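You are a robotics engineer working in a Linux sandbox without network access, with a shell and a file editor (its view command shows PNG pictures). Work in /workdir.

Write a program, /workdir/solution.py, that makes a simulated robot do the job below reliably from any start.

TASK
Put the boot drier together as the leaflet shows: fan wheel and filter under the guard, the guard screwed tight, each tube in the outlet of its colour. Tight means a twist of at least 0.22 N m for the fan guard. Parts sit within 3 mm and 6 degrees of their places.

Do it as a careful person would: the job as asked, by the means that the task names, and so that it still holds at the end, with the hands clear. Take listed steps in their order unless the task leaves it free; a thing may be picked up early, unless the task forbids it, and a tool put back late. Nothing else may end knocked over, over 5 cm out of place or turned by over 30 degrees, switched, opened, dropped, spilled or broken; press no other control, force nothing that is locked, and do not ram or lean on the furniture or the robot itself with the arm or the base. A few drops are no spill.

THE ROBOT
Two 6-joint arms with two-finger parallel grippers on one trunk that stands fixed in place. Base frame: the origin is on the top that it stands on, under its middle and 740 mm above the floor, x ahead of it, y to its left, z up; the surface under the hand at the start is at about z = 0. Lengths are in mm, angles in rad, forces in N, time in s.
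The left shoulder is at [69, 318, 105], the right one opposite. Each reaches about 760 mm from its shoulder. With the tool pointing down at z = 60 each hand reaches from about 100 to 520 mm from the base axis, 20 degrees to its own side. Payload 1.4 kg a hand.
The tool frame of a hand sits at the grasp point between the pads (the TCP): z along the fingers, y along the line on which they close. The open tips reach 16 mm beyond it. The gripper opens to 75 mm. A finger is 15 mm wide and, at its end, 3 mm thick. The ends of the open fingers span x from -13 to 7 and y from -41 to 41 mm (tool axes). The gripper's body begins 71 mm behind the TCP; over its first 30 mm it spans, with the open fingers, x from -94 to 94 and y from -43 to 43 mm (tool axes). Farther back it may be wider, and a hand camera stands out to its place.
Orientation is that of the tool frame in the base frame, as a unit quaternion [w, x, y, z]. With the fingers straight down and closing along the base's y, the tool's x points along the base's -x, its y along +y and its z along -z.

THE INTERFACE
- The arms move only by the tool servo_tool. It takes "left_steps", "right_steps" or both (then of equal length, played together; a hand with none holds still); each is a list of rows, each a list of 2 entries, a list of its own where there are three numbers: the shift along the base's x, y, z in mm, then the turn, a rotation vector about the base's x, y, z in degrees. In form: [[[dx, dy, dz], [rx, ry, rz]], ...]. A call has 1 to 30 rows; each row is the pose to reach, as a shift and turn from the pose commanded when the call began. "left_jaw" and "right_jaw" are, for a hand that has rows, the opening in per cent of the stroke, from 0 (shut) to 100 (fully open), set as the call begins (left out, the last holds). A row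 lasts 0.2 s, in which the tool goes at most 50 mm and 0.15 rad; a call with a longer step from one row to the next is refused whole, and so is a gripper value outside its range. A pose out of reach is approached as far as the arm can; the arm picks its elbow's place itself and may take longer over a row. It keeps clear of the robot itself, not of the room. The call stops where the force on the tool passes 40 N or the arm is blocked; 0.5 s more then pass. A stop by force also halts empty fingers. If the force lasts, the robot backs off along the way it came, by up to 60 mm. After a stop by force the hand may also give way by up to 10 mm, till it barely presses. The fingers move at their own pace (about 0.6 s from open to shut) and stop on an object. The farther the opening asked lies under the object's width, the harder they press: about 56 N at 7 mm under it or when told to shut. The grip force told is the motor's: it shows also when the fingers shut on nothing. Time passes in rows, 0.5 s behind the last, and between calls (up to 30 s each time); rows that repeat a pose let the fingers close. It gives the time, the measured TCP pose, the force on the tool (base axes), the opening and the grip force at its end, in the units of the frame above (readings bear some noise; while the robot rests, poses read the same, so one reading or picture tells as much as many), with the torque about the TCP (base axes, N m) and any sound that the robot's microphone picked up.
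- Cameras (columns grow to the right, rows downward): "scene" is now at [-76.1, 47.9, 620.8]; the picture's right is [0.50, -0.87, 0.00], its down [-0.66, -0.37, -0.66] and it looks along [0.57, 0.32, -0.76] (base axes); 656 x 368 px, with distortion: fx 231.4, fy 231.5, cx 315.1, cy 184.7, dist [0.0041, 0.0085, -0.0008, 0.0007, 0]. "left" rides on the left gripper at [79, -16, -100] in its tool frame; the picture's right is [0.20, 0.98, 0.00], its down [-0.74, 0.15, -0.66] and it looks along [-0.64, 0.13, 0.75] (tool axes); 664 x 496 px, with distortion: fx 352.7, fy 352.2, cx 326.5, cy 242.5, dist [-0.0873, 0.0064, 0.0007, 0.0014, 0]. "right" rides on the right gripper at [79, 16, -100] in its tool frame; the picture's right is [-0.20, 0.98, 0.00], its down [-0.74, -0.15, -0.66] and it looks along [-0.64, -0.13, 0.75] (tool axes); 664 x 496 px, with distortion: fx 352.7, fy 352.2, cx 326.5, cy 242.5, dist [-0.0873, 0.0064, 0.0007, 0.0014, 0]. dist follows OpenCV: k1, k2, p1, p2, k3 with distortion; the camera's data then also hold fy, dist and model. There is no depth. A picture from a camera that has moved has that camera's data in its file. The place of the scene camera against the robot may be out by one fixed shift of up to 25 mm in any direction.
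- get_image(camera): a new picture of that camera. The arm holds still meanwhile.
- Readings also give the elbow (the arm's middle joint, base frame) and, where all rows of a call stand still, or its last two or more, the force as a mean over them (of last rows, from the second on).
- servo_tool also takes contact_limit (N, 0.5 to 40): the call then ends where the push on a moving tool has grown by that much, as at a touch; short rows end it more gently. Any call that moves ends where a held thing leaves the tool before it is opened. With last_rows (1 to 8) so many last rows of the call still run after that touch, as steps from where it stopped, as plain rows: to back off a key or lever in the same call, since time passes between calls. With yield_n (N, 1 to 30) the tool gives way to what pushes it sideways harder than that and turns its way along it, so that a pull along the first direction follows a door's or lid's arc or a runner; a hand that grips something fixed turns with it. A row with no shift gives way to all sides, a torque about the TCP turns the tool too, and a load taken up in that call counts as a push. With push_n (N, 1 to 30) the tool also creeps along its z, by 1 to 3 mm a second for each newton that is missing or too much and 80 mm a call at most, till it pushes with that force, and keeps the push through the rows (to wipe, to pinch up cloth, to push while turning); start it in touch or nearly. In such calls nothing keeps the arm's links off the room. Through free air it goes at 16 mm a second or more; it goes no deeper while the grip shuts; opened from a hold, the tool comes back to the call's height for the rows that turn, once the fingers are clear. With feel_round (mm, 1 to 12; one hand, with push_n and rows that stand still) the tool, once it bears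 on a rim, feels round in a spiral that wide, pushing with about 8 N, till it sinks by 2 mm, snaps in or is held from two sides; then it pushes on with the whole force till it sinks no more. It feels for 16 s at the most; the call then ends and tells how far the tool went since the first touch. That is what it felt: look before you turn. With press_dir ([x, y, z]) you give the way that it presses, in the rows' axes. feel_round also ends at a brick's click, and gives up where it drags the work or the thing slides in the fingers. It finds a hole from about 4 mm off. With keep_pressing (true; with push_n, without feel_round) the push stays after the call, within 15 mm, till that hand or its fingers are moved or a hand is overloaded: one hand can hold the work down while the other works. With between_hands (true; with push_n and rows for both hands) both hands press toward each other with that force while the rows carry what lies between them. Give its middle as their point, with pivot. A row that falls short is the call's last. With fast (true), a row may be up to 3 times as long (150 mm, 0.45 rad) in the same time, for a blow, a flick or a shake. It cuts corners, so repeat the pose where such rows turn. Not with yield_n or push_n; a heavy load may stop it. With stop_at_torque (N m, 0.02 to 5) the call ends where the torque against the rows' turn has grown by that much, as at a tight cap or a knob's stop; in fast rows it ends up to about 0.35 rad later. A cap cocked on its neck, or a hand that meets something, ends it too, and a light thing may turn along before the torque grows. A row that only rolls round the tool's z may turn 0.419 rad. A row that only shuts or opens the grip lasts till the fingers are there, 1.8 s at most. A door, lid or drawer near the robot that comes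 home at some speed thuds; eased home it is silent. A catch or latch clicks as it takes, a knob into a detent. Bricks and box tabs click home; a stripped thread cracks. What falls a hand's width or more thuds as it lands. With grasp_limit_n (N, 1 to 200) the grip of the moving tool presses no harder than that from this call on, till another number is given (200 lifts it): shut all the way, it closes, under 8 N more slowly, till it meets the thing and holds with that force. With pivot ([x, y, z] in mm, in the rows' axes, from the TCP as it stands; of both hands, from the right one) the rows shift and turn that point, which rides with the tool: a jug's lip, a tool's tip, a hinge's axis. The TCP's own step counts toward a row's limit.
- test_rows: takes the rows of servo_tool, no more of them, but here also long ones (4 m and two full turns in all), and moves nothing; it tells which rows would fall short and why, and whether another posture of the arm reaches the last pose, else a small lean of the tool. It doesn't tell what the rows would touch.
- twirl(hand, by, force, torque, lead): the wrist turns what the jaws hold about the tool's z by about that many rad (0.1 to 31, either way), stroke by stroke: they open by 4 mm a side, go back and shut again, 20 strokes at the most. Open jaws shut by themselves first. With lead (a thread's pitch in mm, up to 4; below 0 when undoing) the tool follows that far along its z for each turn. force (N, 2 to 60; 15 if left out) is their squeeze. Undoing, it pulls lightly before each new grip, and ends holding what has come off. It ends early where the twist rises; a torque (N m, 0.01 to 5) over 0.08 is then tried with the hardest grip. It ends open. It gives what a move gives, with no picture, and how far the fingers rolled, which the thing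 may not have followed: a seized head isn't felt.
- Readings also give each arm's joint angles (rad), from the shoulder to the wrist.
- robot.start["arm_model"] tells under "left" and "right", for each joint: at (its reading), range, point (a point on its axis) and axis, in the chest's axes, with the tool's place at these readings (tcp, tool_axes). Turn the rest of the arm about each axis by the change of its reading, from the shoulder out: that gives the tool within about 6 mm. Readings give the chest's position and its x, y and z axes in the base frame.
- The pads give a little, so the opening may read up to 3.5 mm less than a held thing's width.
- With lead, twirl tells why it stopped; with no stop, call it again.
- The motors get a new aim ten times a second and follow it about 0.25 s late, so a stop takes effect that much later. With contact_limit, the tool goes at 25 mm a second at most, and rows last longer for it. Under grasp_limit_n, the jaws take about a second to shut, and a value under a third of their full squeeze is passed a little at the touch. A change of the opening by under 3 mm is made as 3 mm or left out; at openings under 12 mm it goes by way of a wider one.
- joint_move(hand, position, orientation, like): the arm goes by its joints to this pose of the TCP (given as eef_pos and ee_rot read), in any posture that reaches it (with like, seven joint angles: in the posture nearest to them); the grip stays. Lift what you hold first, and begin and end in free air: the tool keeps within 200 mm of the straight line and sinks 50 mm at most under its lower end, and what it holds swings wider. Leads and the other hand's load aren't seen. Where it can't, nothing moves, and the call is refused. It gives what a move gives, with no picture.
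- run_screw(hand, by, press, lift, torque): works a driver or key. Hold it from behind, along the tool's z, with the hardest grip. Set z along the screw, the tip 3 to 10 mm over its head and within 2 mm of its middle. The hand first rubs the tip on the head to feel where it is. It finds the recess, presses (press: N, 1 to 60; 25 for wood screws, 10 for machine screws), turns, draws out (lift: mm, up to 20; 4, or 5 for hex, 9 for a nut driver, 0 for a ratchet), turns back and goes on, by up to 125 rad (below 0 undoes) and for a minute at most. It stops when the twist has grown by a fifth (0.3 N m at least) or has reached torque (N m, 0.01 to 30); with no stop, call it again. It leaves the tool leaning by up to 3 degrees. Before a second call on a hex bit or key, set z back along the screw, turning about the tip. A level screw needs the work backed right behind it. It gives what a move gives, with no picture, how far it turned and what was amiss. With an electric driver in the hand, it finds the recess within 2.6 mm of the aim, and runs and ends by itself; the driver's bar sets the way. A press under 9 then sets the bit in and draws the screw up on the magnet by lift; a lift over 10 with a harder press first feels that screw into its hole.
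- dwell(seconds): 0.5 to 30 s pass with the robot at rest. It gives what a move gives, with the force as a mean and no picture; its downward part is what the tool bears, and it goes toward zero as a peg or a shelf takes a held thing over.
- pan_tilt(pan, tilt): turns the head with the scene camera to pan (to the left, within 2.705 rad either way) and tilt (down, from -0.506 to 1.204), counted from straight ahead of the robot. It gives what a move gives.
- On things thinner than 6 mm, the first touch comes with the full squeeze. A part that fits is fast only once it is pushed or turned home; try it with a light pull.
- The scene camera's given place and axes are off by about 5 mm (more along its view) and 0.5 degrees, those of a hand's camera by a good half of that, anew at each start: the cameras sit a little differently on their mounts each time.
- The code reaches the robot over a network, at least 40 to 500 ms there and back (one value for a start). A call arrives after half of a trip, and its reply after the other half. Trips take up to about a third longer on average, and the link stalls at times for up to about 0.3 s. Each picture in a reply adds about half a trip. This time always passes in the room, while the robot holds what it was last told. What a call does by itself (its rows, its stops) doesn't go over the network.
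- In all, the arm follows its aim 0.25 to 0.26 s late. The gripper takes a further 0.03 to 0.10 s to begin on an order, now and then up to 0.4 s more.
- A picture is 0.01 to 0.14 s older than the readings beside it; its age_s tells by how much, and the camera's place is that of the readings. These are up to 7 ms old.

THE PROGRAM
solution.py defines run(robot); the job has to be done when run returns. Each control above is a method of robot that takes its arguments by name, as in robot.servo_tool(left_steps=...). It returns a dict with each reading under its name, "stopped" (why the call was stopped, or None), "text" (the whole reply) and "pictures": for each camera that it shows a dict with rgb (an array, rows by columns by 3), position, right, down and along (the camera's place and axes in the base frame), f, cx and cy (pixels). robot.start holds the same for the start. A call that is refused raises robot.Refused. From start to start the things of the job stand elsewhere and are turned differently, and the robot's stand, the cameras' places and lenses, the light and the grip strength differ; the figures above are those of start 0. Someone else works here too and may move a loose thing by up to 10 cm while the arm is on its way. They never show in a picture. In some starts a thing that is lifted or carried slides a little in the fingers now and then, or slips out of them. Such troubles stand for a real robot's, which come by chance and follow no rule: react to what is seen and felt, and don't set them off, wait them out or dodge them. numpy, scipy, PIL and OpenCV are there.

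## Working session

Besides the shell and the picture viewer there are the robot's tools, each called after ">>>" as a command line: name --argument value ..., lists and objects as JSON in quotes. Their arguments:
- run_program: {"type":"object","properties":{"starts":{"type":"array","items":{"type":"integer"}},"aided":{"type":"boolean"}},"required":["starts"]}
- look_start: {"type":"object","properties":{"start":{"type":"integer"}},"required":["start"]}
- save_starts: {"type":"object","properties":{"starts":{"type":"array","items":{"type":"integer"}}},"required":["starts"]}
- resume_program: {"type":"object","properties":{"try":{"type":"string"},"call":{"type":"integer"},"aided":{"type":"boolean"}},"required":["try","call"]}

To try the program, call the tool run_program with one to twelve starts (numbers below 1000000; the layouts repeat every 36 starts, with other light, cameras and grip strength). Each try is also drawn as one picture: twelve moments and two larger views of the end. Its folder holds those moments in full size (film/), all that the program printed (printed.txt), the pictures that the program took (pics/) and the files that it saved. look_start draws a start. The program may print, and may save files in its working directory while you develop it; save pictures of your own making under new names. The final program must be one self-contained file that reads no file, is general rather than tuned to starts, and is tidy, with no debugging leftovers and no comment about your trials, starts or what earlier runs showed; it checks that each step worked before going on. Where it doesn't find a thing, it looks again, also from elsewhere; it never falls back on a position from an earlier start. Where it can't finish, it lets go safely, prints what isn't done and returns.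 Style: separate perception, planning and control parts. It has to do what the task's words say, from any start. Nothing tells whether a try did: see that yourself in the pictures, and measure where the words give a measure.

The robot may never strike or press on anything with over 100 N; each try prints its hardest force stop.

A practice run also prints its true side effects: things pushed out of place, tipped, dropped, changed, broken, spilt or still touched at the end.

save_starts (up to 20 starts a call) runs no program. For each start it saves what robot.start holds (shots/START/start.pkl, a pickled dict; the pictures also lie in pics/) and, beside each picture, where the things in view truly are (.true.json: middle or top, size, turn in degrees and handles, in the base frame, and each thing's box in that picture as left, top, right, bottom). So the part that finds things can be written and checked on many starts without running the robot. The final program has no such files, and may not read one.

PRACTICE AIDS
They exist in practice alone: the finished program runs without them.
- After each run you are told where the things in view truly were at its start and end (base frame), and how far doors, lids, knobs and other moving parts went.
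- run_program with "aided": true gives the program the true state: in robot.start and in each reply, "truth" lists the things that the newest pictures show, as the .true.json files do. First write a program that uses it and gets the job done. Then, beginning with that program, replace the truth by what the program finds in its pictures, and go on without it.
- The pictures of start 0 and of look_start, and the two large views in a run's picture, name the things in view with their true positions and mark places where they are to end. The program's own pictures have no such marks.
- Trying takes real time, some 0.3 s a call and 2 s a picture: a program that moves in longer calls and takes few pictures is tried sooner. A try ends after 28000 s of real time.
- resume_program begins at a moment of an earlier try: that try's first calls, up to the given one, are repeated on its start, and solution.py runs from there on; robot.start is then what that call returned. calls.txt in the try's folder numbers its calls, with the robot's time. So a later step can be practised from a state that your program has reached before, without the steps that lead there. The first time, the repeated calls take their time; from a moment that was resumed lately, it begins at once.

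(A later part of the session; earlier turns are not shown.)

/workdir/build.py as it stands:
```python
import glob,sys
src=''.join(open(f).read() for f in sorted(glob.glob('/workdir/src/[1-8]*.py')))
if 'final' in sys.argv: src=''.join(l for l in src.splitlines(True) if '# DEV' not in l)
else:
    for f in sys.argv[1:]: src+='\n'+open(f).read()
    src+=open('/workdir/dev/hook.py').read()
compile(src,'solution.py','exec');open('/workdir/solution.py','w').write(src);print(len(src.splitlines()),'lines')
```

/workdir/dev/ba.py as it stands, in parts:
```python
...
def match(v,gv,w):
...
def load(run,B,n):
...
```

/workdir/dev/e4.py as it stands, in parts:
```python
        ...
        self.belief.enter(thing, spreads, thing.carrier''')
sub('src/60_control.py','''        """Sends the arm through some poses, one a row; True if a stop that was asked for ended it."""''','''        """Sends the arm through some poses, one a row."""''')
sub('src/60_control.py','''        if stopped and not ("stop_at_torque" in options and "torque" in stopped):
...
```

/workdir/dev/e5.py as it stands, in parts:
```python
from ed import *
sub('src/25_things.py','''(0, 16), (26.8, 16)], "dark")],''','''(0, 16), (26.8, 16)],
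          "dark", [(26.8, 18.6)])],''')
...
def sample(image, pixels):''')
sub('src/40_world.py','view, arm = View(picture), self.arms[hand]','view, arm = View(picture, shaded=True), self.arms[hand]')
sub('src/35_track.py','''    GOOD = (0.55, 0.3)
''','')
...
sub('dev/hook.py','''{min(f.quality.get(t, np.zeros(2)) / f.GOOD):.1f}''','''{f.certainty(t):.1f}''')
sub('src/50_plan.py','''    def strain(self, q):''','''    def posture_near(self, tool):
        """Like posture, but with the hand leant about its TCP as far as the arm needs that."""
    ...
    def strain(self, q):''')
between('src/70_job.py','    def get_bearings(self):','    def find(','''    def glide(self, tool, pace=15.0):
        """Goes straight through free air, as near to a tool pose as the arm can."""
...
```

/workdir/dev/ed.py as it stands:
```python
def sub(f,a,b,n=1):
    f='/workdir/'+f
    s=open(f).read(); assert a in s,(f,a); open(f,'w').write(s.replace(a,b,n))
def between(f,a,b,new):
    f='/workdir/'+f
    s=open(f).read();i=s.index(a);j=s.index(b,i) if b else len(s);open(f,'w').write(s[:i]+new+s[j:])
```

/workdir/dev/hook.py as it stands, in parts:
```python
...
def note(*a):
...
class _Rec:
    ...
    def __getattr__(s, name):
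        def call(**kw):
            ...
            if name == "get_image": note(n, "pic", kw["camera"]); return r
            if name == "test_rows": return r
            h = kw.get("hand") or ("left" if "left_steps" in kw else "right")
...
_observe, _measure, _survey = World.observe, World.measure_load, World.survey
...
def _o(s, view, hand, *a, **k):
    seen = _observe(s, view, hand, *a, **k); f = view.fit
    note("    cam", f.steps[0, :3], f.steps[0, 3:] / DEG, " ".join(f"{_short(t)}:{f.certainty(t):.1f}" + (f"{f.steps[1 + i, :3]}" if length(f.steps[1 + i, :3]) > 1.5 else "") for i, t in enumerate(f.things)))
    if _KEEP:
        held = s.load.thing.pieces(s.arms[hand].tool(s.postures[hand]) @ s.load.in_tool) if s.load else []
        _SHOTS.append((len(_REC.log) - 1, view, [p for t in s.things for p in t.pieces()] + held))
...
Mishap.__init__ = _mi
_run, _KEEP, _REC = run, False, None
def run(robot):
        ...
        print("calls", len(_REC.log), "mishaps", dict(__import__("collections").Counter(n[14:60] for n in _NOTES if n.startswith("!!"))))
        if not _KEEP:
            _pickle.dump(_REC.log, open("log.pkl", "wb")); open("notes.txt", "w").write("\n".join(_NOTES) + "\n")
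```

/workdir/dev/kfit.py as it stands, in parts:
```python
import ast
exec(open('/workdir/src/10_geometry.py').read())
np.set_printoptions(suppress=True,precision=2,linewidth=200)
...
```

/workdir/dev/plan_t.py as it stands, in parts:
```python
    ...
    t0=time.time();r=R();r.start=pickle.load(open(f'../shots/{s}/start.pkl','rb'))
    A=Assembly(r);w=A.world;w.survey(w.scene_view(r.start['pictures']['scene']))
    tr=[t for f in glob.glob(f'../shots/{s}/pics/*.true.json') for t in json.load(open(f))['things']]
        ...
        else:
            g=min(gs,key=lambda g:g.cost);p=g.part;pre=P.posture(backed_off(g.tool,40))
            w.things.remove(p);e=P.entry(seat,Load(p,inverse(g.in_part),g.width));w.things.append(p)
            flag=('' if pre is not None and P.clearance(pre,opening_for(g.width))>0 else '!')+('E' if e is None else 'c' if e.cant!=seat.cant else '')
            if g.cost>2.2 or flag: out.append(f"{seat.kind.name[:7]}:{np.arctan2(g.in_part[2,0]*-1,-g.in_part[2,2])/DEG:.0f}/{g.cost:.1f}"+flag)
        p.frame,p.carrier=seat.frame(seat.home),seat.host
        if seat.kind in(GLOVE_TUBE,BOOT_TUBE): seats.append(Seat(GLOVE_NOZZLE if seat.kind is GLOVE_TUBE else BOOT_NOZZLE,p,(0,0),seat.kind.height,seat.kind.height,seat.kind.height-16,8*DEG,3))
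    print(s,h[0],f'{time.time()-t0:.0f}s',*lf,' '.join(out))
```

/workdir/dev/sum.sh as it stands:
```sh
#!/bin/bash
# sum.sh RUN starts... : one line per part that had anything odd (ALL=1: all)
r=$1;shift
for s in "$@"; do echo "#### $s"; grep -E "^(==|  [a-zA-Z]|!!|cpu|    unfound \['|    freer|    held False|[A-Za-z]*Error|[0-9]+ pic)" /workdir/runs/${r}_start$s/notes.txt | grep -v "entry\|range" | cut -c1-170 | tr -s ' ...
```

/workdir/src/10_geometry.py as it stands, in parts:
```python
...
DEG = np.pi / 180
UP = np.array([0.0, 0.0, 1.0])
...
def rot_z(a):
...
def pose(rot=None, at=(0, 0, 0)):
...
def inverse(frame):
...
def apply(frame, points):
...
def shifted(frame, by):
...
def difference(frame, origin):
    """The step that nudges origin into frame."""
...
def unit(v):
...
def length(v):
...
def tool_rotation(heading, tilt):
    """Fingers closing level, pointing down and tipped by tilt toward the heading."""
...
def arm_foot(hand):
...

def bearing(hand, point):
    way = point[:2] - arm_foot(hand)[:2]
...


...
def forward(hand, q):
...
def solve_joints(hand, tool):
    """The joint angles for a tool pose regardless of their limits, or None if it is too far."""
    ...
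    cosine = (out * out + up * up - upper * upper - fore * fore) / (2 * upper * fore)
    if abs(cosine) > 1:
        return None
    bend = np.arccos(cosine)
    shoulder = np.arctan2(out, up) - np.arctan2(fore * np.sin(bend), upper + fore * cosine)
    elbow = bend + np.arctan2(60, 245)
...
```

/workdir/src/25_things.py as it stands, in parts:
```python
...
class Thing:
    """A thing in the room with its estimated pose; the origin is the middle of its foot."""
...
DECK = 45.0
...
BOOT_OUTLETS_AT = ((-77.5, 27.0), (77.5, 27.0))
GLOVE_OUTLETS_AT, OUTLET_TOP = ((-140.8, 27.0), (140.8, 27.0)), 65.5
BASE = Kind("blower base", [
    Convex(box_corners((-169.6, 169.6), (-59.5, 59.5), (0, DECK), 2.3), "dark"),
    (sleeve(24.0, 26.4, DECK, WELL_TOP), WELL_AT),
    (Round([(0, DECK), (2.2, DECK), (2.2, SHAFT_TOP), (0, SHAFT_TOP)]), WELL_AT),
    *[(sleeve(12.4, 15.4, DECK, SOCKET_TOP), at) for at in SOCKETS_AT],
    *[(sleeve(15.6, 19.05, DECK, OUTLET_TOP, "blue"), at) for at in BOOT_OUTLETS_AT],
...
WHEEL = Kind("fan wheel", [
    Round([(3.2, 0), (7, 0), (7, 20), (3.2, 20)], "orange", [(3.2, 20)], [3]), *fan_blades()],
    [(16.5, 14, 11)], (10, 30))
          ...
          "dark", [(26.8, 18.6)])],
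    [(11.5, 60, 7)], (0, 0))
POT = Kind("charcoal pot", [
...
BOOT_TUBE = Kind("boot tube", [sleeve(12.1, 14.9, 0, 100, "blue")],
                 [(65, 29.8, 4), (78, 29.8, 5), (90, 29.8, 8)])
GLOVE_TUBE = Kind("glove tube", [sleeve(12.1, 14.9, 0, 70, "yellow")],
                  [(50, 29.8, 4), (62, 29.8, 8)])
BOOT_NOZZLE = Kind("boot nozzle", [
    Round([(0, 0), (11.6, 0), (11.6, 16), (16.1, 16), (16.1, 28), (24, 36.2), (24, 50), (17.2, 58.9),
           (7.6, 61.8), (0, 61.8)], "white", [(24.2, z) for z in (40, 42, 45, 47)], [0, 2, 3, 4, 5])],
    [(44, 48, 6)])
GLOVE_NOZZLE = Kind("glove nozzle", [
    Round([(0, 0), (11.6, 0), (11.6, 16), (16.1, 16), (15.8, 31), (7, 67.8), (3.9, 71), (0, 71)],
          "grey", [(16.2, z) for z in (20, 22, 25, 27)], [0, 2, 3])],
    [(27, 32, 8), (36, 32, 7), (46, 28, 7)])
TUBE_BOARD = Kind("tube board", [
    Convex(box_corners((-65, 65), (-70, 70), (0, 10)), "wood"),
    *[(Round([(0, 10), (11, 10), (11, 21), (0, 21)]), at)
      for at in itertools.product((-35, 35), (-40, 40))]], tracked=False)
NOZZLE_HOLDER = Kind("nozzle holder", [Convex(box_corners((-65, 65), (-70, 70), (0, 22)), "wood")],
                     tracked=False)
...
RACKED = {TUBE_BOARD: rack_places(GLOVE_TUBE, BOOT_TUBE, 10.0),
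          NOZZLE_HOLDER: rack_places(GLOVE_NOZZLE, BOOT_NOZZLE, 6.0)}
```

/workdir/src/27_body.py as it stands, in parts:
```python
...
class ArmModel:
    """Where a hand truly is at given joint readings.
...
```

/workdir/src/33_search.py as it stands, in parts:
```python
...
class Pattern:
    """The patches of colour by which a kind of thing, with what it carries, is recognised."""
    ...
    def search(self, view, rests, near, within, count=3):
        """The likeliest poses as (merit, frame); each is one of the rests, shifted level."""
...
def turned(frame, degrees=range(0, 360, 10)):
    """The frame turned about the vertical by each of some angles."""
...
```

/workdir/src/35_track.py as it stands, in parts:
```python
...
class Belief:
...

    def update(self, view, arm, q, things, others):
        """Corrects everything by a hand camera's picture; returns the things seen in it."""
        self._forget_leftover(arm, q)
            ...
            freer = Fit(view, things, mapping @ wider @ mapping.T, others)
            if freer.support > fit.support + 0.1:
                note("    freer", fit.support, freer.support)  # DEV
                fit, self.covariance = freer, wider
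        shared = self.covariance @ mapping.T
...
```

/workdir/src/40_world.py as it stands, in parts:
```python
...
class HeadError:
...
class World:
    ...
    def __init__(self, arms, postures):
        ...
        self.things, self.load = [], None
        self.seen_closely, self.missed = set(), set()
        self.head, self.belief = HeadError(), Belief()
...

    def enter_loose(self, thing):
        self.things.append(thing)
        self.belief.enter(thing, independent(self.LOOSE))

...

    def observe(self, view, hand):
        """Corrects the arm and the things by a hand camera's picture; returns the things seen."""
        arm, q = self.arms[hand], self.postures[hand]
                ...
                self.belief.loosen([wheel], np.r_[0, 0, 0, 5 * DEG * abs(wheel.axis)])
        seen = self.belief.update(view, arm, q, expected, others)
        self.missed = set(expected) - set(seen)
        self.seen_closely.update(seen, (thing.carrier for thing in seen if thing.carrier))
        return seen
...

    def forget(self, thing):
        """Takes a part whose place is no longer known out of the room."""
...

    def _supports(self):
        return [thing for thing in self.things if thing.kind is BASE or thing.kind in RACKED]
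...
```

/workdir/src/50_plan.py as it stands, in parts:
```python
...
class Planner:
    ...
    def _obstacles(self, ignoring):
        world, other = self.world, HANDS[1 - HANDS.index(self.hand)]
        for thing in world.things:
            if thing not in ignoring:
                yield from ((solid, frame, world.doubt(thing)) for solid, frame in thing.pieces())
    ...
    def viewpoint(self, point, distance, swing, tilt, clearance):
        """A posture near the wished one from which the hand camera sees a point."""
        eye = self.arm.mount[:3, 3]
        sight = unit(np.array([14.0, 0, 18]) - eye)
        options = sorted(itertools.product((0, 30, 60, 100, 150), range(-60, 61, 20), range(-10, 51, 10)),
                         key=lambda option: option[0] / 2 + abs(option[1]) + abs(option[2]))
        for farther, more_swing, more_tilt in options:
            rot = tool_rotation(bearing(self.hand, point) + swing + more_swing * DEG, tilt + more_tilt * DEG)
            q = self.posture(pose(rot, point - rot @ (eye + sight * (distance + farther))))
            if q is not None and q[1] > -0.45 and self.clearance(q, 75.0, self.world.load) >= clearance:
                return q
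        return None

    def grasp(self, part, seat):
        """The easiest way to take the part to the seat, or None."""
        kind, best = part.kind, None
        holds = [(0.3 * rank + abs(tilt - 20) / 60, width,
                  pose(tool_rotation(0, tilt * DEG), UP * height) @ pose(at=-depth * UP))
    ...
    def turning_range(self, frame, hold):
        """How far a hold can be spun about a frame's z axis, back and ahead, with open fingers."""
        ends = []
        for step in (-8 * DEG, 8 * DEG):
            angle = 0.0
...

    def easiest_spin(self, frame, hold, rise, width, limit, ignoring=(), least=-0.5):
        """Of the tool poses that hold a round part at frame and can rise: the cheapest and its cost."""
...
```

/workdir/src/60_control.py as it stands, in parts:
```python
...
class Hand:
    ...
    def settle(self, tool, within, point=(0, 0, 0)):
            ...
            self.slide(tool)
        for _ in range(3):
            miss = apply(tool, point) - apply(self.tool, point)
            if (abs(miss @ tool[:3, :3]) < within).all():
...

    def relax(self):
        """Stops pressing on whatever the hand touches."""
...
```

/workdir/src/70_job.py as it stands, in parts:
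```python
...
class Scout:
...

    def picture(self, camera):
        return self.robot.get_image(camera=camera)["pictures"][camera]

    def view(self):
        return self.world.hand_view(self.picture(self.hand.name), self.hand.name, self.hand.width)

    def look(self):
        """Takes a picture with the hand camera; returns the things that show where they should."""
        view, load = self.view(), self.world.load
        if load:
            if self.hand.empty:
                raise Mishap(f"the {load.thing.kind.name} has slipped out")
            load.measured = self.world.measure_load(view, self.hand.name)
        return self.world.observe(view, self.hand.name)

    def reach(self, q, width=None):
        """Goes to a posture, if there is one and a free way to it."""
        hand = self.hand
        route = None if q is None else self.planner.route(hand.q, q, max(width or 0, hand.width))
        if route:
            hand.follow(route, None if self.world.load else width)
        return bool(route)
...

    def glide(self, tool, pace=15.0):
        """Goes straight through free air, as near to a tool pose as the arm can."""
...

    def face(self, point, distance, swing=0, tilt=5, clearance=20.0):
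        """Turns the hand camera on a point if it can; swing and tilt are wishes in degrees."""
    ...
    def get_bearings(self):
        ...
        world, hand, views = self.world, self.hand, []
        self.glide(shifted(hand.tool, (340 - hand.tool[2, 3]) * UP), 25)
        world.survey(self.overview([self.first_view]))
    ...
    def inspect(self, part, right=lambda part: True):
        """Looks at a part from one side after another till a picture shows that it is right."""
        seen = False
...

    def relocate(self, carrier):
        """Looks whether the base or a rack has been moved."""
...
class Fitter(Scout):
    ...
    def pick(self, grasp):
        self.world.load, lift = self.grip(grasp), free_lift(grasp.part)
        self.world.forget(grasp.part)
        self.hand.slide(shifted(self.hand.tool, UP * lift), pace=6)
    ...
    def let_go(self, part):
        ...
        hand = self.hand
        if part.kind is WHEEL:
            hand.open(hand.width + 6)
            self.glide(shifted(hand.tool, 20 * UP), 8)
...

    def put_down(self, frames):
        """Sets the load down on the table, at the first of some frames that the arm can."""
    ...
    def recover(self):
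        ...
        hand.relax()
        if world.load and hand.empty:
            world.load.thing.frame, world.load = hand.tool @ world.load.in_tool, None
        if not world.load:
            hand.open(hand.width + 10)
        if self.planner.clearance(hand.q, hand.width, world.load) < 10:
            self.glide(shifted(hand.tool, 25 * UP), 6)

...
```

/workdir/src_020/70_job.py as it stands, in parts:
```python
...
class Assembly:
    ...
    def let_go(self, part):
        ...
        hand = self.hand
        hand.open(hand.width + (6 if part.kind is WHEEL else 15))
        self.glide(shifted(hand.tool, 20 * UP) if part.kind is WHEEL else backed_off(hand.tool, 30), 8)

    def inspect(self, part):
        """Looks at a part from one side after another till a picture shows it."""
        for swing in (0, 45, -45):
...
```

View /workdir/pics/a.png

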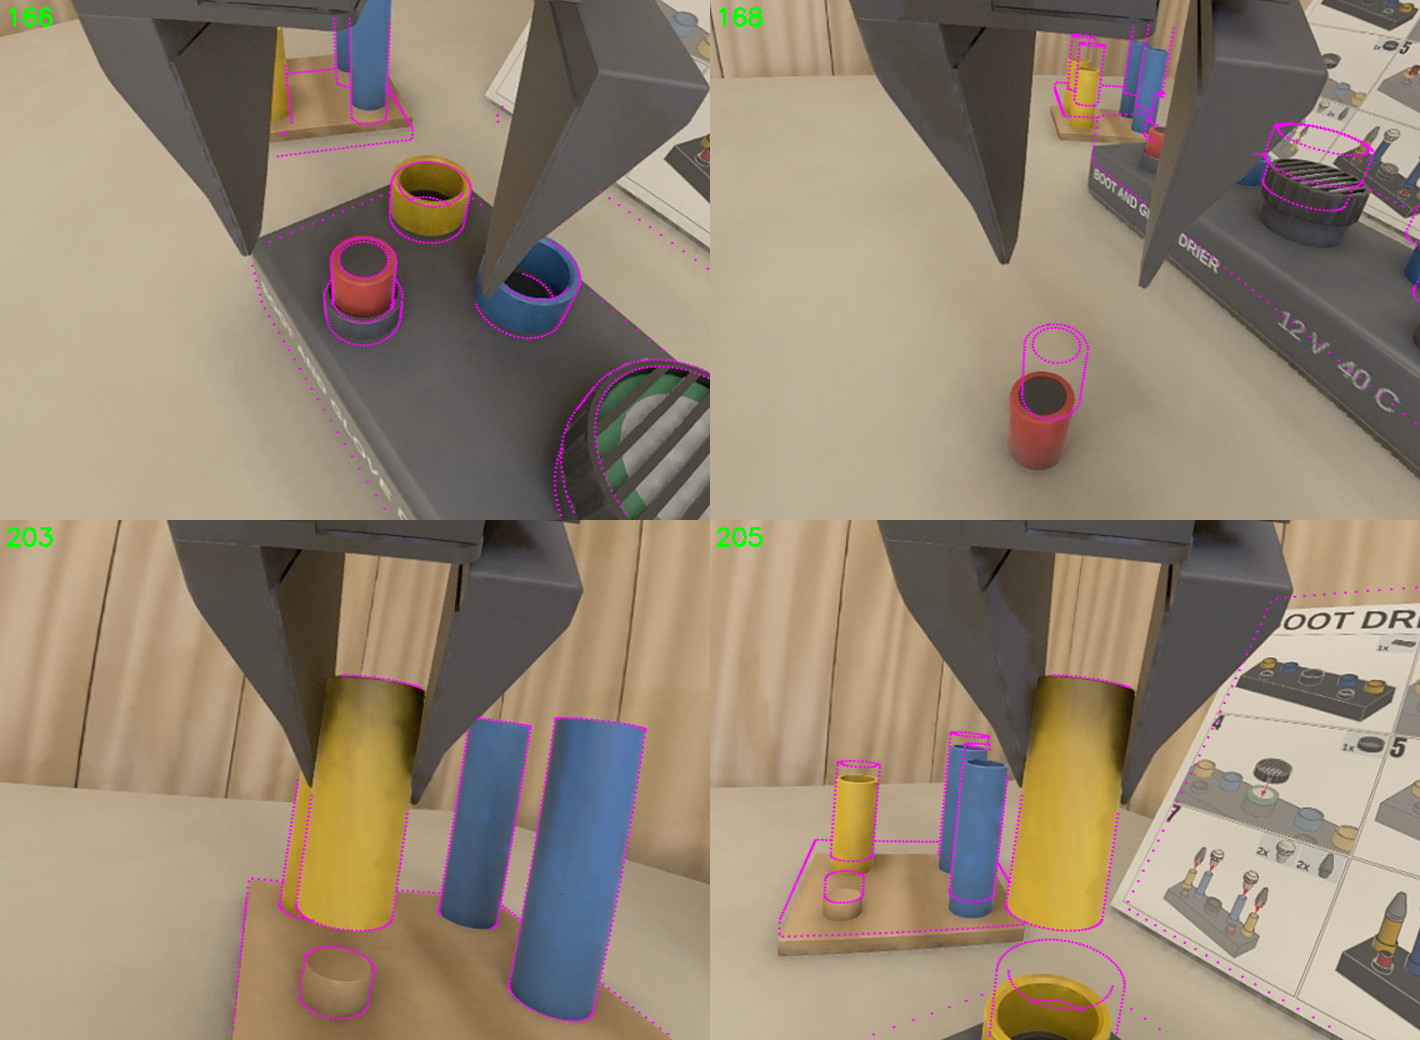

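```bash
cd /workdir && awk '/^157 /,/^176 /' runs/021_start49/notes.txt | cut -c1-150 | grep -v "slack\|held"; python dev/dbg.py 021_start49 166 | awk 'NR<8 || NR%5==0' | cut -c1-120; python dev/dbg.py 021_start49 205 | awk '/slide/ || NR%5==0'| cut -c1-120; grep -A3 range runs/021_start43/notes.txt | head -1
```

```text
157 pic left
    cam [0.2 0.2 0.1] [0.1 0.2 0.2] blba:1.6 botu:1.6
158 servo 1r [ 1.9 -0.4 -4.6]  t 240.80 p [519.5, 300.2, 99.6] F [-2.6, -0.2, -1.1] Tz -0.01 w 22.60 g 33.60 
159 servo 1r [ 2.7 -0.6 -0.3]  t 241.70 p [523.9, 301.7, 101.1] F [-8.3, 0.1, -3.1] Tz -0.01 w 22.60 g 33.60 
160 servo 1r [-0.5 -1.5 -1.2]  t 242.50 p [524.1, 300.1, 101.2] F [6.6, 0.4, 1.7] Tz 0.02 w 22.60 g 34.50 
  entry 8.00 [-1.  -0.   0.2] 17.34
161 servo 22r [ -8.1   2.1 -12.8]  t 247.50 p [521.1, 300.3, 88.8] F [-1.1, 0.5, -0.7] Tz 0.02 w 22.60 g 33.80 
  sw 1.20
162 servo 9r [ 3.5 -0.2 -0.8]  t 249.90 p [520.9, 300.2, 89.4] F [5.6, 0.2, 2.9] Tz 0.01 w 22.60 g 33.70 
  pr 1.24 T[-2.2 -0.3  0.1] 1
163 servo 1r [0. 0. 0.] {'left_jaw': 50.13} t 251.00 p [520.5, 300.2, 88.6] F [1.1, -0.7, 1.2] Tz -0.03 w 37.60 g 0.00 
164 servo 5r [-6.4  0.6 33.5]  t 252.60 p [512.0, 299.7, 114.1] F [-4.3, 0.9, -2.7] Tz -0.02 w 37.60 g 0.00 
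165 servo 4r [-2.5 -5.8  5.2] {'left_jaw': 100.0} t 254.00 p [521.1, 296.5, 124.8] F [-8.5, 1.5, -4.9] Tz 0.03 w 74.60 g 0.10 
166 pic left
    freer 0.71 2.59
    cam [ -4.5  -0.5 -10.2] [ 1.2  0.5 -0.1] blba:1.1[2.6 1.2 0. ] botu:1.3 fagu:1.6[ 2.5  1.2 -0.1] chpo:1.4[2.7 1.8 2. ]
  placed [-0.6 -0.   2. ] 1.22 T[-4.5 -1.6  0.1] 0
== charcoal pot cost 0.82 tilt 20.00 h 30.58
167 servo 10r [-221.1   14.5  -28.4] {'left_jaw': 56.0} t 258.40 p [291.6, 308.8, 100.9] F [1.3, -1.4, -0.2] Tz 0.04 w 41.60 g 0.10 
168 pic left
    cam [0. 0. 0.] [0. 0. 0.] blba:0.6 chpo:0.3 fagu:1.0
!! MISHAP the charcoal pot is not where it was
169 servo 1r [-1.4 -0.3  4. ]  t 259.70 p [288.5, 308.6, 100.4] F [0.3, -0.5, 0.0] Tz 0.04 w 41.60 g 0.10 
170 servo 1r [0. 0. 0.] {'left_jaw': 68.8} t 260.70 p [288.3, 309.1, 100.3] F [1.0, -0.8, 0.1] Tz 0.03 w 51.60 g 0.10 
171 servo 5r [-23.2  -8.2   7.8] {'left_jaw': 100.0} t 262.30 p [262.9, 302.4, 107.9] F [0.2, 1.9, 0.1] Tz -0.01 w 74.60 g 0.10 
172 pic left
    cam [0.3 0.4 0.6] [ 0.  -0.2  0.1] blba:2.2[-3.2 -2.9 -0. ] chpo:1.8[-1.1 -1.1  0. ]
== charcoal pot cost 0.82 tilt 20.00 h 30.58
173 servo 5r [ 19.7   7.6 -24.2] {'left_jaw': 56.0} t 265.30 p [284.0, 306.7, 84.9] F [-0.5, 0.8, 0.9] Tz -0.02 w 41.60 g 0.00 
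174 pic left
    cam [-0.4 -0.7 -0.7] [ 0.  -0.  -0.1] blba:2.3 chpo:1.8 fagu:1.7
175 servo 1r [  3.3   2.8 -11.4]  t 266.60 p [287.5, 310.2, 74.5] F [0.2, 0.2, 1.5] Tz -0.02 w 41.60 g 0.00 
176 servo 2r [  5.7   0.6 -27.3] {'contact_limit': 20} t 268.30 p [294.3, 311.1, 47.2] F [-0.3, 0.4, 0.5] Tz 0.01 w 41.60 g 0.00 
slide blba blue 0.52 (array([2.3, 1.2]), array([200. , 155.8]))
slide blba blue 0.0 None
slide blba yellow 0.76 (array([-0.2,  0.4]), array([276.6, 233.3]))
slide blba yellow 0.0 None
slide botu blue 1.02 (array([-2.7,  1.2]), array([321. , 344.4]))
slide fagu dark 0.79 (array([-2.2, -4.1]), array([100.8,  58.9]))
slide chpo red 0.7 (array([-4. , 11.9]), array([325.8, 185.2]))
  solve cam [ 0.1  0.  -0.3] [-0.   0.   0.1] blba [-0.4  0.2  0. ] -0.3
  solve cam [-0.4  0.7 -0.2] [-0.1  0.3  0.3] blba [-1.  -0.1  0. ] 0.6
  solve cam [-0.   0.1 -0. ] [0.  0.  0.1] blba [-0. -0.  0.] -0.0
  solve cam [-0.3  0.3 -0.4] [0.  0.5 0.3] blba [-0.  -0.1  0. ] -0.1
slide blba yellow 1.12 (array([-4.2, 21.4]), array([272.6, 254.3]))
  solve cam [-8.5 -0.7 -9.5] [ 1.2 -0.3 -0.2] blba [1.6 0.2 0. ] -0.1
  solve cam [ -2.3   0.6 -10. ] [ 1.3  0.3 -0.2] blba [5.8 2.3 0. ] -0.1
calls 167 mishaps {}
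slide gltu yellow 1.6 (array([-2.5,  6.3]), array([331.6, 156.5]))
  solve cam [0. 0. 0.] [0. 0. 0.] gltu [ 0.2 -0.3  1.9] 1.2
  solve cam [0. 0. 0.] [0. 0. 0.] gltu [-0.1 -0.9  2.4] 0.2
slide blba blue 0.0 None
slide blba blue 0.0 None
slide blba yellow 0.39 (array([-2.6,  0.2]), array([336.9,  53.6]))
slide blba yellow 0.0 None
slide gltu yellow 0.66 (array([ 5. , -3.8]), array([497., 203.]))
slide botu blue 1.07 (array([1.4, 0.5]), array([421.3, 229.4]))
slide botu blue 1.26 (array([ 1.3, -1.7]), array([402.9, 183. ]))
  solve cam [ 0.   0.5 -0.2] [ 0.1 -0.1 -0.2] blba [ 0.2 -0.4 -0. ] -0.1
  solve cam [ 1.   2.5 -1.2] [-0.4 -0.2 -0.5] blba [ 0.5  0.  -0. ] 0.0
  solve cam [ 0.  0. -0.] [-0.   0.  -0.1] blba [-0.  0. -0.] 0.0
  solve cam [ 0.2  0.1 -0.2] [-0.1  0.1 -0.3] blba [-0.  0. -0.] 0.0
slide blba blue 0.0 None
slide blba blue 0.0 None
slide blba yellow 0.7 (array([  8.9, -33.4]), array([348.4,  20. ]))
slide blba yellow 0.0 None
slide gltu yellow 1.02 (array([  5.9, -20.1]), array([498. , 186.7]))
slide botu blue 1.17 (array([  3.3, -18.4]), array([423.1, 210.5]))
slide botu blue 1.32 (array([  3.8, -17.1]), array([405.5, 167.6]))
  solve cam [4.2 0.7 7.5] [ 0.4 -1.4 -0.5] blba [ 1.   1.5 -0. ] 0.2
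  solve cam [3.9 0.8 5. ] [ 0.2 -2.  -0.3] blba [1.  1.4 0. ] 0.2
  solve cam [4.1 1.6 3.7] [-0.3 -2.  -0.2] blba [ 0. -0.  0.] -0.0
  solve cam [ 7.7  3.  -1.4] [-0.3 -3.  -0.2] blba [ 0. -0.  0.] -0.0
  range 0.00 0.00
```

```bash
cd /workdir/dev && cat > t.py <<'E'
from lib import *
import re
for run in sys.argv[1:]:
    L=pickle.load(open(f'../runs/{run}/log.pkl','rb'));N=open(f'../runs/{run}/notes.txt').read().split('\n');cam={};n=0
    for l in N:
        m=re.match(r'(\d+) pic',l)
        if m: n=int(m[1])
        if l.startswith('    cam'): cam[n]=np.array(re.findall(r'-?\d+\.\d*',l)[:6],float)
    h=[kw['camera'] for nm,kw,r in L if nm=='get_image' and kw['camera']!='scene'][0];st=L[0][2]
    V=lambda p:View(dict(p,rgb=np.zeros((4,4,3),np.uint8))).told
    tool=pose(np.array(st['arm_model'][h]['tool_axes']).T,st[h+'_eef_pos']);m=inverse(tool)@V(st['pictures'][h]);rows=[]
    for n in sorted(cam)[5:]:
        k=max(j for j in range(n) if L[j][0]=='servo_tool');p=L[n][2]['pictures'][h]
        q0=solve_joints(h,read_tool(L[k][2],h));q1=solve_joints(h,V(p)@inverse(m))
        d=difference(V(p),read_tool(L[k][2],h)@m);rows.append((length(cam[n][:3]),length(d[:3])))
        if length(cam[n][:3])>3.2 or length(d[:3])>3: print(run[9:],n,'age',p['age_s'],'dt',round(L[n][2].get('t',0)-L[k][2]['t'],1),'dq',((q1-q0)/DEG).round(1),'moved',d[:3].round(1),'fit',cam[n])
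E
python t.py 021_start49 020_start13 021_start43 021_start70 021_start42 | cut -c1-170
```

```text
49 166 age 0.086 dt -254.0 dq [ 0.  -0.1  0.7 -0.1  0.1  0. ] moved [-1.1  0.1 -1.3] fit [ -4.5  -0.5 -10.2   1.2   0.5  -0.1]
49 205 age 0.115 dt -309.9 dq [ 0.  -0.   0.1 -0.1  0.1 -0. ] moved [-0.   0.  -0.3] fit [ 7.7  3.  -1.4 -0.3 -3.  -0.2]
49 271 age 0.099 dt -420.6 dq [ 0.  -0.1 -0.8 -0.   0.   0. ] moved [ 1.4 -0.   2.8] fit [ 0.5  0.2  0.5  0.   0.3 -0. ]
49 316 age 0.099 dt -507.7 dq [-0.1 -0.1  0.2 -0.  -0.1 -0.2] moved [-0.4  0.3 -0.4] fit [-4.  -2.8 -1.2 -0.3  0.3  0.7]
43 1061 age 0.049 dt -2310.2 dq [-0.  -0.  -0.   0.  -0.1 -0.1] moved [ 0.1 -0.2  0.2] fit [-2.2  2.6 -0.7  0.2 -0.1 -0.6]
70 364 age 0.049 dt -677.3 dq [-0.  -0.1  0.1 -0.  -0.  -0.1] moved [-0.5 -0.1  0.3] fit [ 0.2  4.3  0.5 -0.4  0.2  0. ]
70 402 age 0.031 dt -754.3 dq [-0.  -0.1  0.2 -0.1 -0.  -0.1] moved [-0.4 -0.3 -0.2] fit [ 3.6 -2.3  0.  -0.  -0.1  0.2]
```

```bash
cd /workdir && sed -n '164,167p;203,205p' runs/021_start49/calls.txt | cut -c1-100; python - <<'E'
import pickle
L=pickle.load(open('/workdir/runs/021_start49/log.pkl','rb'))
kw=L[204][1]
open('/workdir/solution.py','w').write(f'''
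import numpy as np,cv2
KW={kw!r}
def run(robot):
    np.set_printoptions(suppress=True,precision=1)
    def series(n):
        P=[robot.get_image(camera='left')['pictures']['left'] for k in range(n)]
        g=lambda p:np.float32(p['rgb'][20:240,20:250].mean(2))
        print(' '.join(f"z{{p['position'][2]-P[-1]['position'][2]:.1f}}/a{{np.degrees(np.arcsin(p['along'][2])-np.arcsin(P[-1]['along'][2])):.1f}}/px{{cv2.phaseCorrelate(g(p),g(P[-1]))[0][1]:.1f}}" for p in P))
    r=robot.servo_tool(**KW);print(r['t'],r['left_eef_pos'],r['left_contact_force']);series(7)
    for d in ((0,0,10),(-20,0,0),(20,0,-10)):
        r=robot.servo_tool(left_steps=[[list(d),[0,0,0]]]);print(r['t'],r['left_eef_pos'],r['left_contact_force']);series(6)
    for k in range(4):
        r=robot.dwell(seconds=0.5);print(r['t'],r['left_eef_pos'],r['left_contact_force'])
''')
E
```

```text
164 252.6 s servo_tool
165 254.0 s servo_tool
166 254.1 s get_image
167 258.4 s servo_tool
203 306.0 s get_image
204 309.9 s servo_tool
205 310.1 s get_image
```

>>> resume_program --try "021_start49" --call 203

```text
start 49: the program ran to its end; ended at 320 s after 33 calls; force stops 0; side effects: airer tube3 is still touched; picture: runs/022_start49/film.png
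truly, at the start (base frame, mm): fan wheel middle [402.0, 382.0, 10.0], turned -159.0 degrees; air filter middle [370.0, 280.0, 6.0], turned -131.0 degrees; charcoal pot middle [567.0, 403.0, 15.0], turned -146.0 degrees; charcoal pot middle [296.0, 307.0, 15.0], turned -163.0 degrees; glove tube middle [774.0, 444.0, 45.0], turned -155.0 degrees; glove nozzle middle [148.0, 81.0, 42.0], turned -123.0 degrees; boot tube middle [808.0, 371.0, 60.0], turned -155.0 degrees; boot nozzle middle [215.0, 37.0, 37.0], turned -123.0 degrees; boot tube middle [744.0, 342.0, 60.0], turned -155.0 degrees; boot nozzle middle [176.0, -21.0, 37.0], turned -123.0 degrees; glove tube middle [710.0, 414.0, 45.0], turned -155.0 degrees; glove nozzle middle [109.0, 23.0, 42.0], turned -123.0 degrees; fan guard middle [293.0, 217.0, 10.0], turned -128.0 degrees; nozzle holder middle [162.0, 30.0, 11.0], turned -123.0 degrees; leaflet middle [701.0, 31.0, 133.0], turned -137.0 degrees
truly, at the end (base frame, mm): air filter middle [466.0, 198.0, 72.0], turned -151.0 degrees; charcoal pot middle [519.0, 298.0, 60.0], turned -153.0 degrees; charcoal pot middle [366.0, 145.0, 60.0], turned 164.0 degrees; glove tube middle [774.0, 444.0, 45.0], turned -155.0 degrees; glove nozzle middle [148.0, 81.0, 42.0], turned -123.0 degrees; boot tube middle [808.0, 371.0, 60.0], turned -155.0 degrees; boot nozzle middle [215.0, 37.0, 37.0], turned -123.0 degrees; boot tube middle [744.0, 342.0, 60.0], turned -155.0 degrees; boot nozzle middle [176.0, -21.0, 37.0], turned -123.0 degrees; glove tube middle [584.0, 280.0, 110.0], turned -165.0 degrees; glove nozzle middle [109.0, 23.0, 42.0], turned -123.0 degrees; fan guard middle [466.0, 198.0, 71.0], turned -135.0 degrees; blower base middle [466.0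, 198.0, 35.0], turned -135.0 degrees; tube board middle [759.0, 393.0, 11.0], turned -155.0 degrees; leaflet middle [701.0, 31.0, 133.0], turned -137.0 degrees; nozzle holder middle [162.0, 30.0, 11.0], turned -123.0 degrees
309.6 [583.7, 283.0, 151.5] [4.2, 0.0, 1.6]
z4.5/a0.6/px36.4 z4.4/a0.5/px26.7 z4.1/a0.5/px16.9 z2.4/a0.1/px8.2 z2.4/a0.1/px4.6 z0.8/a0.2/px4.7 z0.0/a0.0/px0.5
311.5 [580.8, 282.5, 152.8] [-1.6, 0.1, -0.8]
z-1.6/a-0.2/px-2.9 z-1.1/a-0.2/px-2.9 z-0.1/a-0.0/px-0.0 z0.0/a-0.0/px0.5 z0.0/a-0.0/px0.5 z0.0/a0.0/px0.5
313.2 [562.7, 282.2, 157.4] [5.2, 0.0, 2.5]
z0.1/a0.0/px0.7 z0.0/a0.0/px0.5 z0.0/a0.0/px0.5 z0.0/a0.0/px0.5 z0.0/a0.0/px0.5 z0.0/a0.0/px0.5
314.9 [580.7, 282.5, 150.6] [-3.7, 0.5, -0.9]
z-0.1/a0.0/px0.5 z-0.1/a0.0/px0.5 z0.0/a0.0/px0.5 z0.0/a0.0/px0.5 z0.0/a0.0/px0.5 z0.0/a0.0/px0.5
316.9 [580.7, 282.5, 150.7] [-1.4, -0.6, -0.7]
318.1 [580.7, 282.4, 150.7] [-1.8, 0.7, -0.9]
319.1 [580.7, 282.4, 150.8] [-1.1, 0.0, -1.1]
320.2 [580.7, 282.4, 150.8] [-1.0, -0.9, 0.2]
```

```bash
cd /workdir/dev && cat > t.py <<'E'
from ed import *
sub('src/10_geometry.py','''    if abs(cosine) > 1:
        return None
    bend = np.arccos(cosine)
    shoulder = np.arctan2(out, up) - np.arctan2(fore * np.sin(bend), upper + fore * cosine)''','''    if not -1 < cosine < 1.1:
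        return None
    bend = np.arccos(min(cosine, 1))
    shoulder = np.arctan2(out, up) - np.arctan2(fore * np.sin(bend), upper + fore * np.cos(bend))''')
sub('src/25_things.py','[(11.5, 60, 7)], (0, 0))','[(11.5, 60, 7)], (0, 10))')
f='src/35_track.py'
sub(f,'''    def update(self, view, arm, q, things, others):
        """Corrects everything by a hand camera's picture; returns the things seen in it."""''','''    def update(self, view, arm, q, things, others, wary):
        """Corrects everything by a hand camera's picture; returns the things seen in it.

        If wary, a picture that is far from what was expected is left out, and None returned.
        """''')
sub(f,'''            if freer.support > fit.support + 0.1:
                note("    freer", fit.support, freer.support)  # DEV
''','''            better = freer.support > fit.support + 0.2
            if better or not fit.seen: note("    freer", wary, fit.support, freer.support)  # DEV
            if wary and (better or not fit.seen):
                return None
            if better:
''')
f='src/40_world.py'
sub(f,'''    def observe(self, view, hand):
        """Corrects the arm and the things by a hand camera's picture; returns the things seen."""''','''    def observe(self, view, hand, wary=False):
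        """Corrects the arm and the things by a hand camera's picture, as Belief.update does."""''')
sub(f,'''        seen = self.belief.update(view, arm, q, expected, others)
        self.missed = set(expected) - set(seen)
        self.seen_closely.update(seen,''','''        seen = self.belief.update(view, arm, q, expected, others, wary)
        if seen is not None:
            self.missed = set(expected) - set(seen)
            self.seen_closely.update(seen,''')
sub(f,'self.seen_closely, self.missed = set(), set()','self.seen_closely, self.missed, self.lost = set(), set(), set()')
between(f,'    def forget(self','    def _supports','''    def take_out(self, part):
        if part in self.things:
            self.things.remove(part)
        part.carrier = None

    def forget(self, part):
        """Gives up a part's place; the arm still keeps away from there till it is found."""
        self.take_out(part)
        self.seen_closely.discard(part)
        self.lost.add(part)

''')
sub(f,'''    def enter_loose(self, thing):
''','''    def enter_loose(self, thing):
        self.lost.discard(thing)
''')
f='src/50_plan.py'
sub(f,'''        for thing in world.things:
            if thing not in ignoring:''','''        for thing in [*world.things, *world.lost]:
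            if thing not in ignoring:''')
between(f,'        eye = self.arm.mount[:3, 3]','    def grasp(','''        eye = self.arm.mount[:3, 3]
        options = itertools.product((0, 30, 60, 100, 150), range(-100, 101, 20),
                                    range(-20, 51, 10), (0, 28), (0, -45, 45))
        for farther, more_swing, more_tilt, lower, aside in sorted(
                options, key=lambda option: np.abs(option) @ (0.5, 1, 1, 1.5, 1.2)):
            sight = unit(np.array([14.0 + lower, aside, 18]) - eye)
            rot = tool_rotation(bearing(self.hand, point) + swing + more_swing * DEG,
                                tilt + more_tilt * DEG)
            q = self.posture(pose(rot, point - rot @ (eye + sight * (distance + farther))))
            if (q is not None and q[1] > -0.45
                    and self.clearance(q, 75.0, self.world.load) >= clearance):
                return q
        return None

''')
between(f,'        ends = []\n        for step in (-8','    def easiest_spin','''        for least in (3.0, -1.0):
            ends = []
            for step in (-8 * DEG, 8 * DEG):
                angle = 0.0
                while abs(angle) < 2.2:
                    q = self.posture(frame @ pose(rot_z(angle + step)) @ hold)
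                    if q is None or self._room(q)[5] < 0.12 or self.clearance(q, 75.0) < least:
                        break
                    angle += step
                ends.append(angle)
            if ends[1] - ends[0] > 0.5:
                return ends
        return [-0.25, 0.25]

''')
f='src/60_control.py'
between(f,'        for _ in range(3):\n            miss','    def bear','''        gain, before = np.full(3, 0.7), np.zeros(3)
        for patience in (1, 1, 1.2, 1.6, 2):
            miss = apply(tool, point) - apply(self.tool, point)
            if (abs(miss @ tool[:3, :3]) < patience * np.array(within)).all():
                break
            gain, before = np.where(miss * before < 0, 0.7 * gain, gain), miss
            self.servo([shifted(self.aim, gain * miss)] * 3)

''')
sub(f,'''    def relax(self):''','''    def come_to_rest(self):
        self._take(self.robot.dwell(seconds=0.7))

    def relax(self):''')
f='src/70_job.py'
between(f,'    def picture(self','    def reach(','''    def picture(self, camera):
        self.hand.come_to_rest()
        return self.robot.get_image(camera=camera)["pictures"][camera]

    def view(self):
        return self.world.hand_view(self.picture(self.hand.name), self.hand.name, self.hand.width)

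    def look(self):
        """Takes a picture with the hand camera; returns the things that show where they should."""
        world, load = self.world, self.world.load
        for wary in (True, False):
            view = self.view()
            if load:
                if self.hand.empty:
                    raise Mishap(f"the {load.thing.kind.name} has slipped out")
                load.measured = world.measure_load(view, self.hand.name)
            seen = world.observe(view, self.hand.name, wary)
            if seen is not None:
                return seen

''')
between(f,'    def glide(self','    def face(','''    def glide(self, *tools, pace=15.0):
        """Goes straight through free air to the first of some tool poses that the arm gets near."""
        for tool in tools:
            q = self.planner.posture_near(tool)
            if q is not None:
                return self.hand.steer(forward(self.hand.name, q), pace)

''')
sub(f,'* UP), 25)','* UP), pace=25)')
between(f,'''        """Looks at a part from one side''','    def relocate','''        """Looks at a part from one side after another; False if no look at it shows it right."""
        seen = missed = False
        for swing in (0, 45, -45):
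            if self.face(part.middle, 185, swing, clearance=12):
                if part in self.look():
                    if right(part):
                        return True
                    seen = True
                missed |= part in self.world.missed
        if missed and not seen:
            self.world.seen_closely.discard(part)
        if not (seen or missed): note("  UNCHECKED")  # DEV
        return not (seen or missed)

''')
sub(f,'self.world.forget(grasp.part)','self.world.take_out(grasp.part)')
between(f,'''        if part.kind is WHEEL:
            hand.open''','    def put_down','''        hand.open(hand.width + (6 if part.kind is WHEEL else 15))
        up = shifted(hand.tool, 20 * UP)
        self.glide(up if part.kind is WHEEL else backed_off(hand.tool, 30), up, pace=8)

''')
sub(f,'25 * UP), 6)','25 * UP), pace=6)')
sub(f,'''        if world.load and hand.empty:
            world.load.thing.frame, world.load = hand.tool @ world.load.in_tool, None
''','''        if world.load and hand.empty:
            world.load.thing.frame = pose(at=hand.tool[:3, 3] * (1, 1, 0))
            world.load = None
''')
f='dev/hook.py'
sub(f,'''seen = _observe(s, view, hand, *a, **k); f = view.fit
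''','''seen = _observe(s, view, hand, *a, **k)
    if seen is None: return None
    f = view.fit
''')
sub(f,'if name == "test_rows": return r','if name in ("test_rows", "dwell"): return r')
sub('dev/sum.sh','recheck','recheck|UNCH')
# planning test: viewpoints and retreats as well
sub('dev/plan_t.py',"A=Assembly(r);w=A.world;","A=Assembly(r);w=A.world;w.arms[A.fitter.hand.name].errors=np.random.default_rng(s+int(sys.argv[2])).multivariate_normal(np.zeros(30),A.fitter.hand.arm.prior());")
sub('dev/plan_t.py',"        p.frame,p.carrier=seat.frame(seat.home),seat.host\n","        v0=P.viewpoint(p.middle,220,0,15*DEG,20)\n        p.frame,p.carrier=seat.frame(seat.home),seat.host\n        if v0 is None: out.append('V0'+seat.kind.name)\n        if P.viewpoint(p.middle,185,0,5*DEG,12) is None: out.append('V1'+seat.kind.name)\n")
sub('dev/plan_t.py',"P.posture(backed","P.posture_near(backed")
sub('dev/plan_t.py',"g.cost>2.2","g.cost>3")
E
python t.py; cd ..; python build.py; cd dev; (python plan_t.py "range(0,18)" 0 > /tmp/a.txt 2>&1 &  python plan_t.py "range(18,36)" 0 > /tmp/b.txt 2>&1; wait); cat /tmp/a.txt /tmp/b.txt | sed 's/\[.*\]//' | awk 'NF>3'
```

```text
2390 lines
4 r 13s ? ? ? ?
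6 r 8s  ? ? ? ? ?
7 r 12s ? ? ? ?
8 l 6s  ? ? ? ? ?
10 l 7s  ? ? ? ? ?
13 l 16s  glove tube NONE boot tube NONE
18 l 6s  ? ? ? ? ? ?
20 l 8s  ? ? ? ?
21 r 7s  ? ? ? ? ?
23 l 5s  ? ? ? ? ?
24 l 8s  ? ? ? ?
25 r 9s  ? ? ? ? ?
27 r 12s  boot nozzle NONE
29 l 6s  ? ? ? ? ?
34 r 141s  fan wheel NONE V0fan wheel V1fan wheel V0air filter V1air filter fan guard NONE V0fan guard V1fan guard V0charcoal pot V1charcoal pot V0charcoal pot V1charcoal pot glove t:70/4.5 V0glove tube V1glove tube glove t:-20/3.6!c V0glove tube V1glove tube boot tu:65/4.6 V0boot tube V1boot tube boot tube NONE V0boot tube V1boot tube glove nozzle NONE V0glove nozzle V1glove nozzle V0glove nozzle V1glove nozzle boot no:60/3.7! V0boot nozzle V1boot nozzle boot no:20/3.3!c V0boot nozzle V1boot nozzle
```

```bash
cd /workdir/dev && cat > far.py <<'E'
from lib import *
class R: pass
import lib;lib.note=lambda *a:None
KS={k.name:k for k in (BOOT_TUBE,GLOVE_TUBE,BOOT_NOZZLE,GLOVE_NOZZLE)}
rows=[]
for s in range(36):
    tr=[t for f in glob.glob(f'../shots/{s}/pics/*.true.json') for t in json.load(open(f))['things']]
    for d in glob.glob('../runs/02[0-9]_start*/log.pkl'):
        if int(d.split('start')[1].split('/')[0])%36==s: tr+=[t for _,_,r in pickle.load(open(d,'rb'))[:14] for t in r.get('truth',[])]
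    T={t['name']:t for t in tr};h='right' if s in(4,6,7,12,25,27,30,32,21,34) else 'left'
    for nm,k in(('tube board',TUBE_BOARD),('nozzle holder',NOZZLE_HOLDER)):
        if nm in T:
            f=pose(rot_z(T[nm]['yaw']*DEG),T[nm]['centre'][:2]+[0]);rows.append((max(length((apply(f,at)-arm_foot(h))[:2]) for _,at in RACKED[k]),s,h,k,f))
        else: print('no',nm,s,end='; ')
rows.sort(key=lambda r:-r[0]);print([(r[1],round(r[0])) for r in rows[:30]])
for dist,s,h,k,f in [r for r in rows if r[3] is TUBE_BOARD][:4]+[r for r in rows if r[3] is NOZZLE_HOLDER][:3]:
    r=R();r.start=pickle.load(open(f'../shots/{s}/start.pkl','rb'));A=Assembly(r);w=A.world;P=Planner(w,h);out=[]
    base=Thing(BASE,Pattern(BASE).search(A.fitter.first_view,turned(pose()),np.zeros(2),900)[0][1])
    for seed in range(8):
        w.arms[h].errors=np.random.default_rng(seed).multivariate_normal(np.zeros(30),ArmModel(h,pose()).prior())
        rack=Thing(k,f);ps=[Thing(i,f@pose(at=at),rack) for i,at in RACKED[k]];w.things=[base,rack]+ps;w.seen_closely=set(w.things);o=''
        for p in sorted(ps,key=lambda p:(p.kind.name[0]=='b',length(p.foot-arm_foot(h)))):
            at=(GLOVE_OUTLETS_AT if p.kind.name[0]=='g' else BOOT_OUTLETS_AT)[0];z=DECK if k is TUBE_BOARD else DECK+(54 if p.kind.name[0]=='g' else 84)
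            g=P.grasp(p,Seat(p.kind,base,at,z+20,z+20,z,8*DEG));w.things.remove(p);o+='X' if g is None else str(min(9,int(g.cost)))
        out.append(o)
    print(s,k.name,round(dist),*out)
E
python far.py
```

```text
no tube board 2; no nozzle holder 2; no tube board 3; no tube board 5; no tube board 9; no nozzle holder 9; no tube board 11; no nozzle holder 12; no tube board 14; no nozzle holder 16; no tube board 17; no nozzle holder 20; no nozzle holder 23; no tube board 27; no nozzle holder 27; no tube board 28; no nozzle holder 29; no nozzle holder 30; no tube board 31; no nozzle holder 32; [(13, 751), (22, 730), (8, 726), (24, 714), (25, 699), (6, 694), (10, 692), (26, 691), (4, 679), (29, 679), (20, 662), (23, 658), (35, 646), (7, 631), (0, 629), (1, 622), (21, 610), (34, 607), (18, 602), (16, 601), (33, 601), (15, 599), (19, 588), (32, 494), (30, 469), (25, 458), (4, 456), (0, 445), (26, 445), (31, 444)]
13 tube board 751 0212 0212 0212 0X1X 0111 0101 0X1X 0212
22 tube board 730 0101 0111 0111 0212 0001 0001 0212 0101
8 tube board 726 0001 0011 0011 1013 0001 0001 1012 0001
24 tube board 714 0001 0101 0001 0102 0000 0000 0111 0001
25 nozzle holder 699 0000 0001 000X 111X 0000 0000 001X 0000
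6 nozzle holder 694 0100 0101 0101 1X1X 0100 0100 010X 0000
4 nozzle holder 679 0001 0001 0001 000X 0000 0000 0001 0001
```

```bash
cd /workdir/dev && cat > t.py <<'E'
from ed import *
f='dev/hook.py'
sub(f,'_run, _KEEP, _REC =','''_ainit = Assembly.__init__
def _asi(s, r):
    global _JOB
    _JOB = s; _ainit(s, r)
Assembly.__init__ = _asi
_run, _KEEP, _REC =''')
sub(f,'''        if not _KEEP:
            _pickle''','''        if not _KEEP:
            _pickle.dump((_JOB.fitter.hand.name, _JOB.fitter.hand.arm.errors), open("errors.pkl", "wb"))
            _pickle''')
E
python t.py; cd ..; python build.py
```

```text
2396 lines
```

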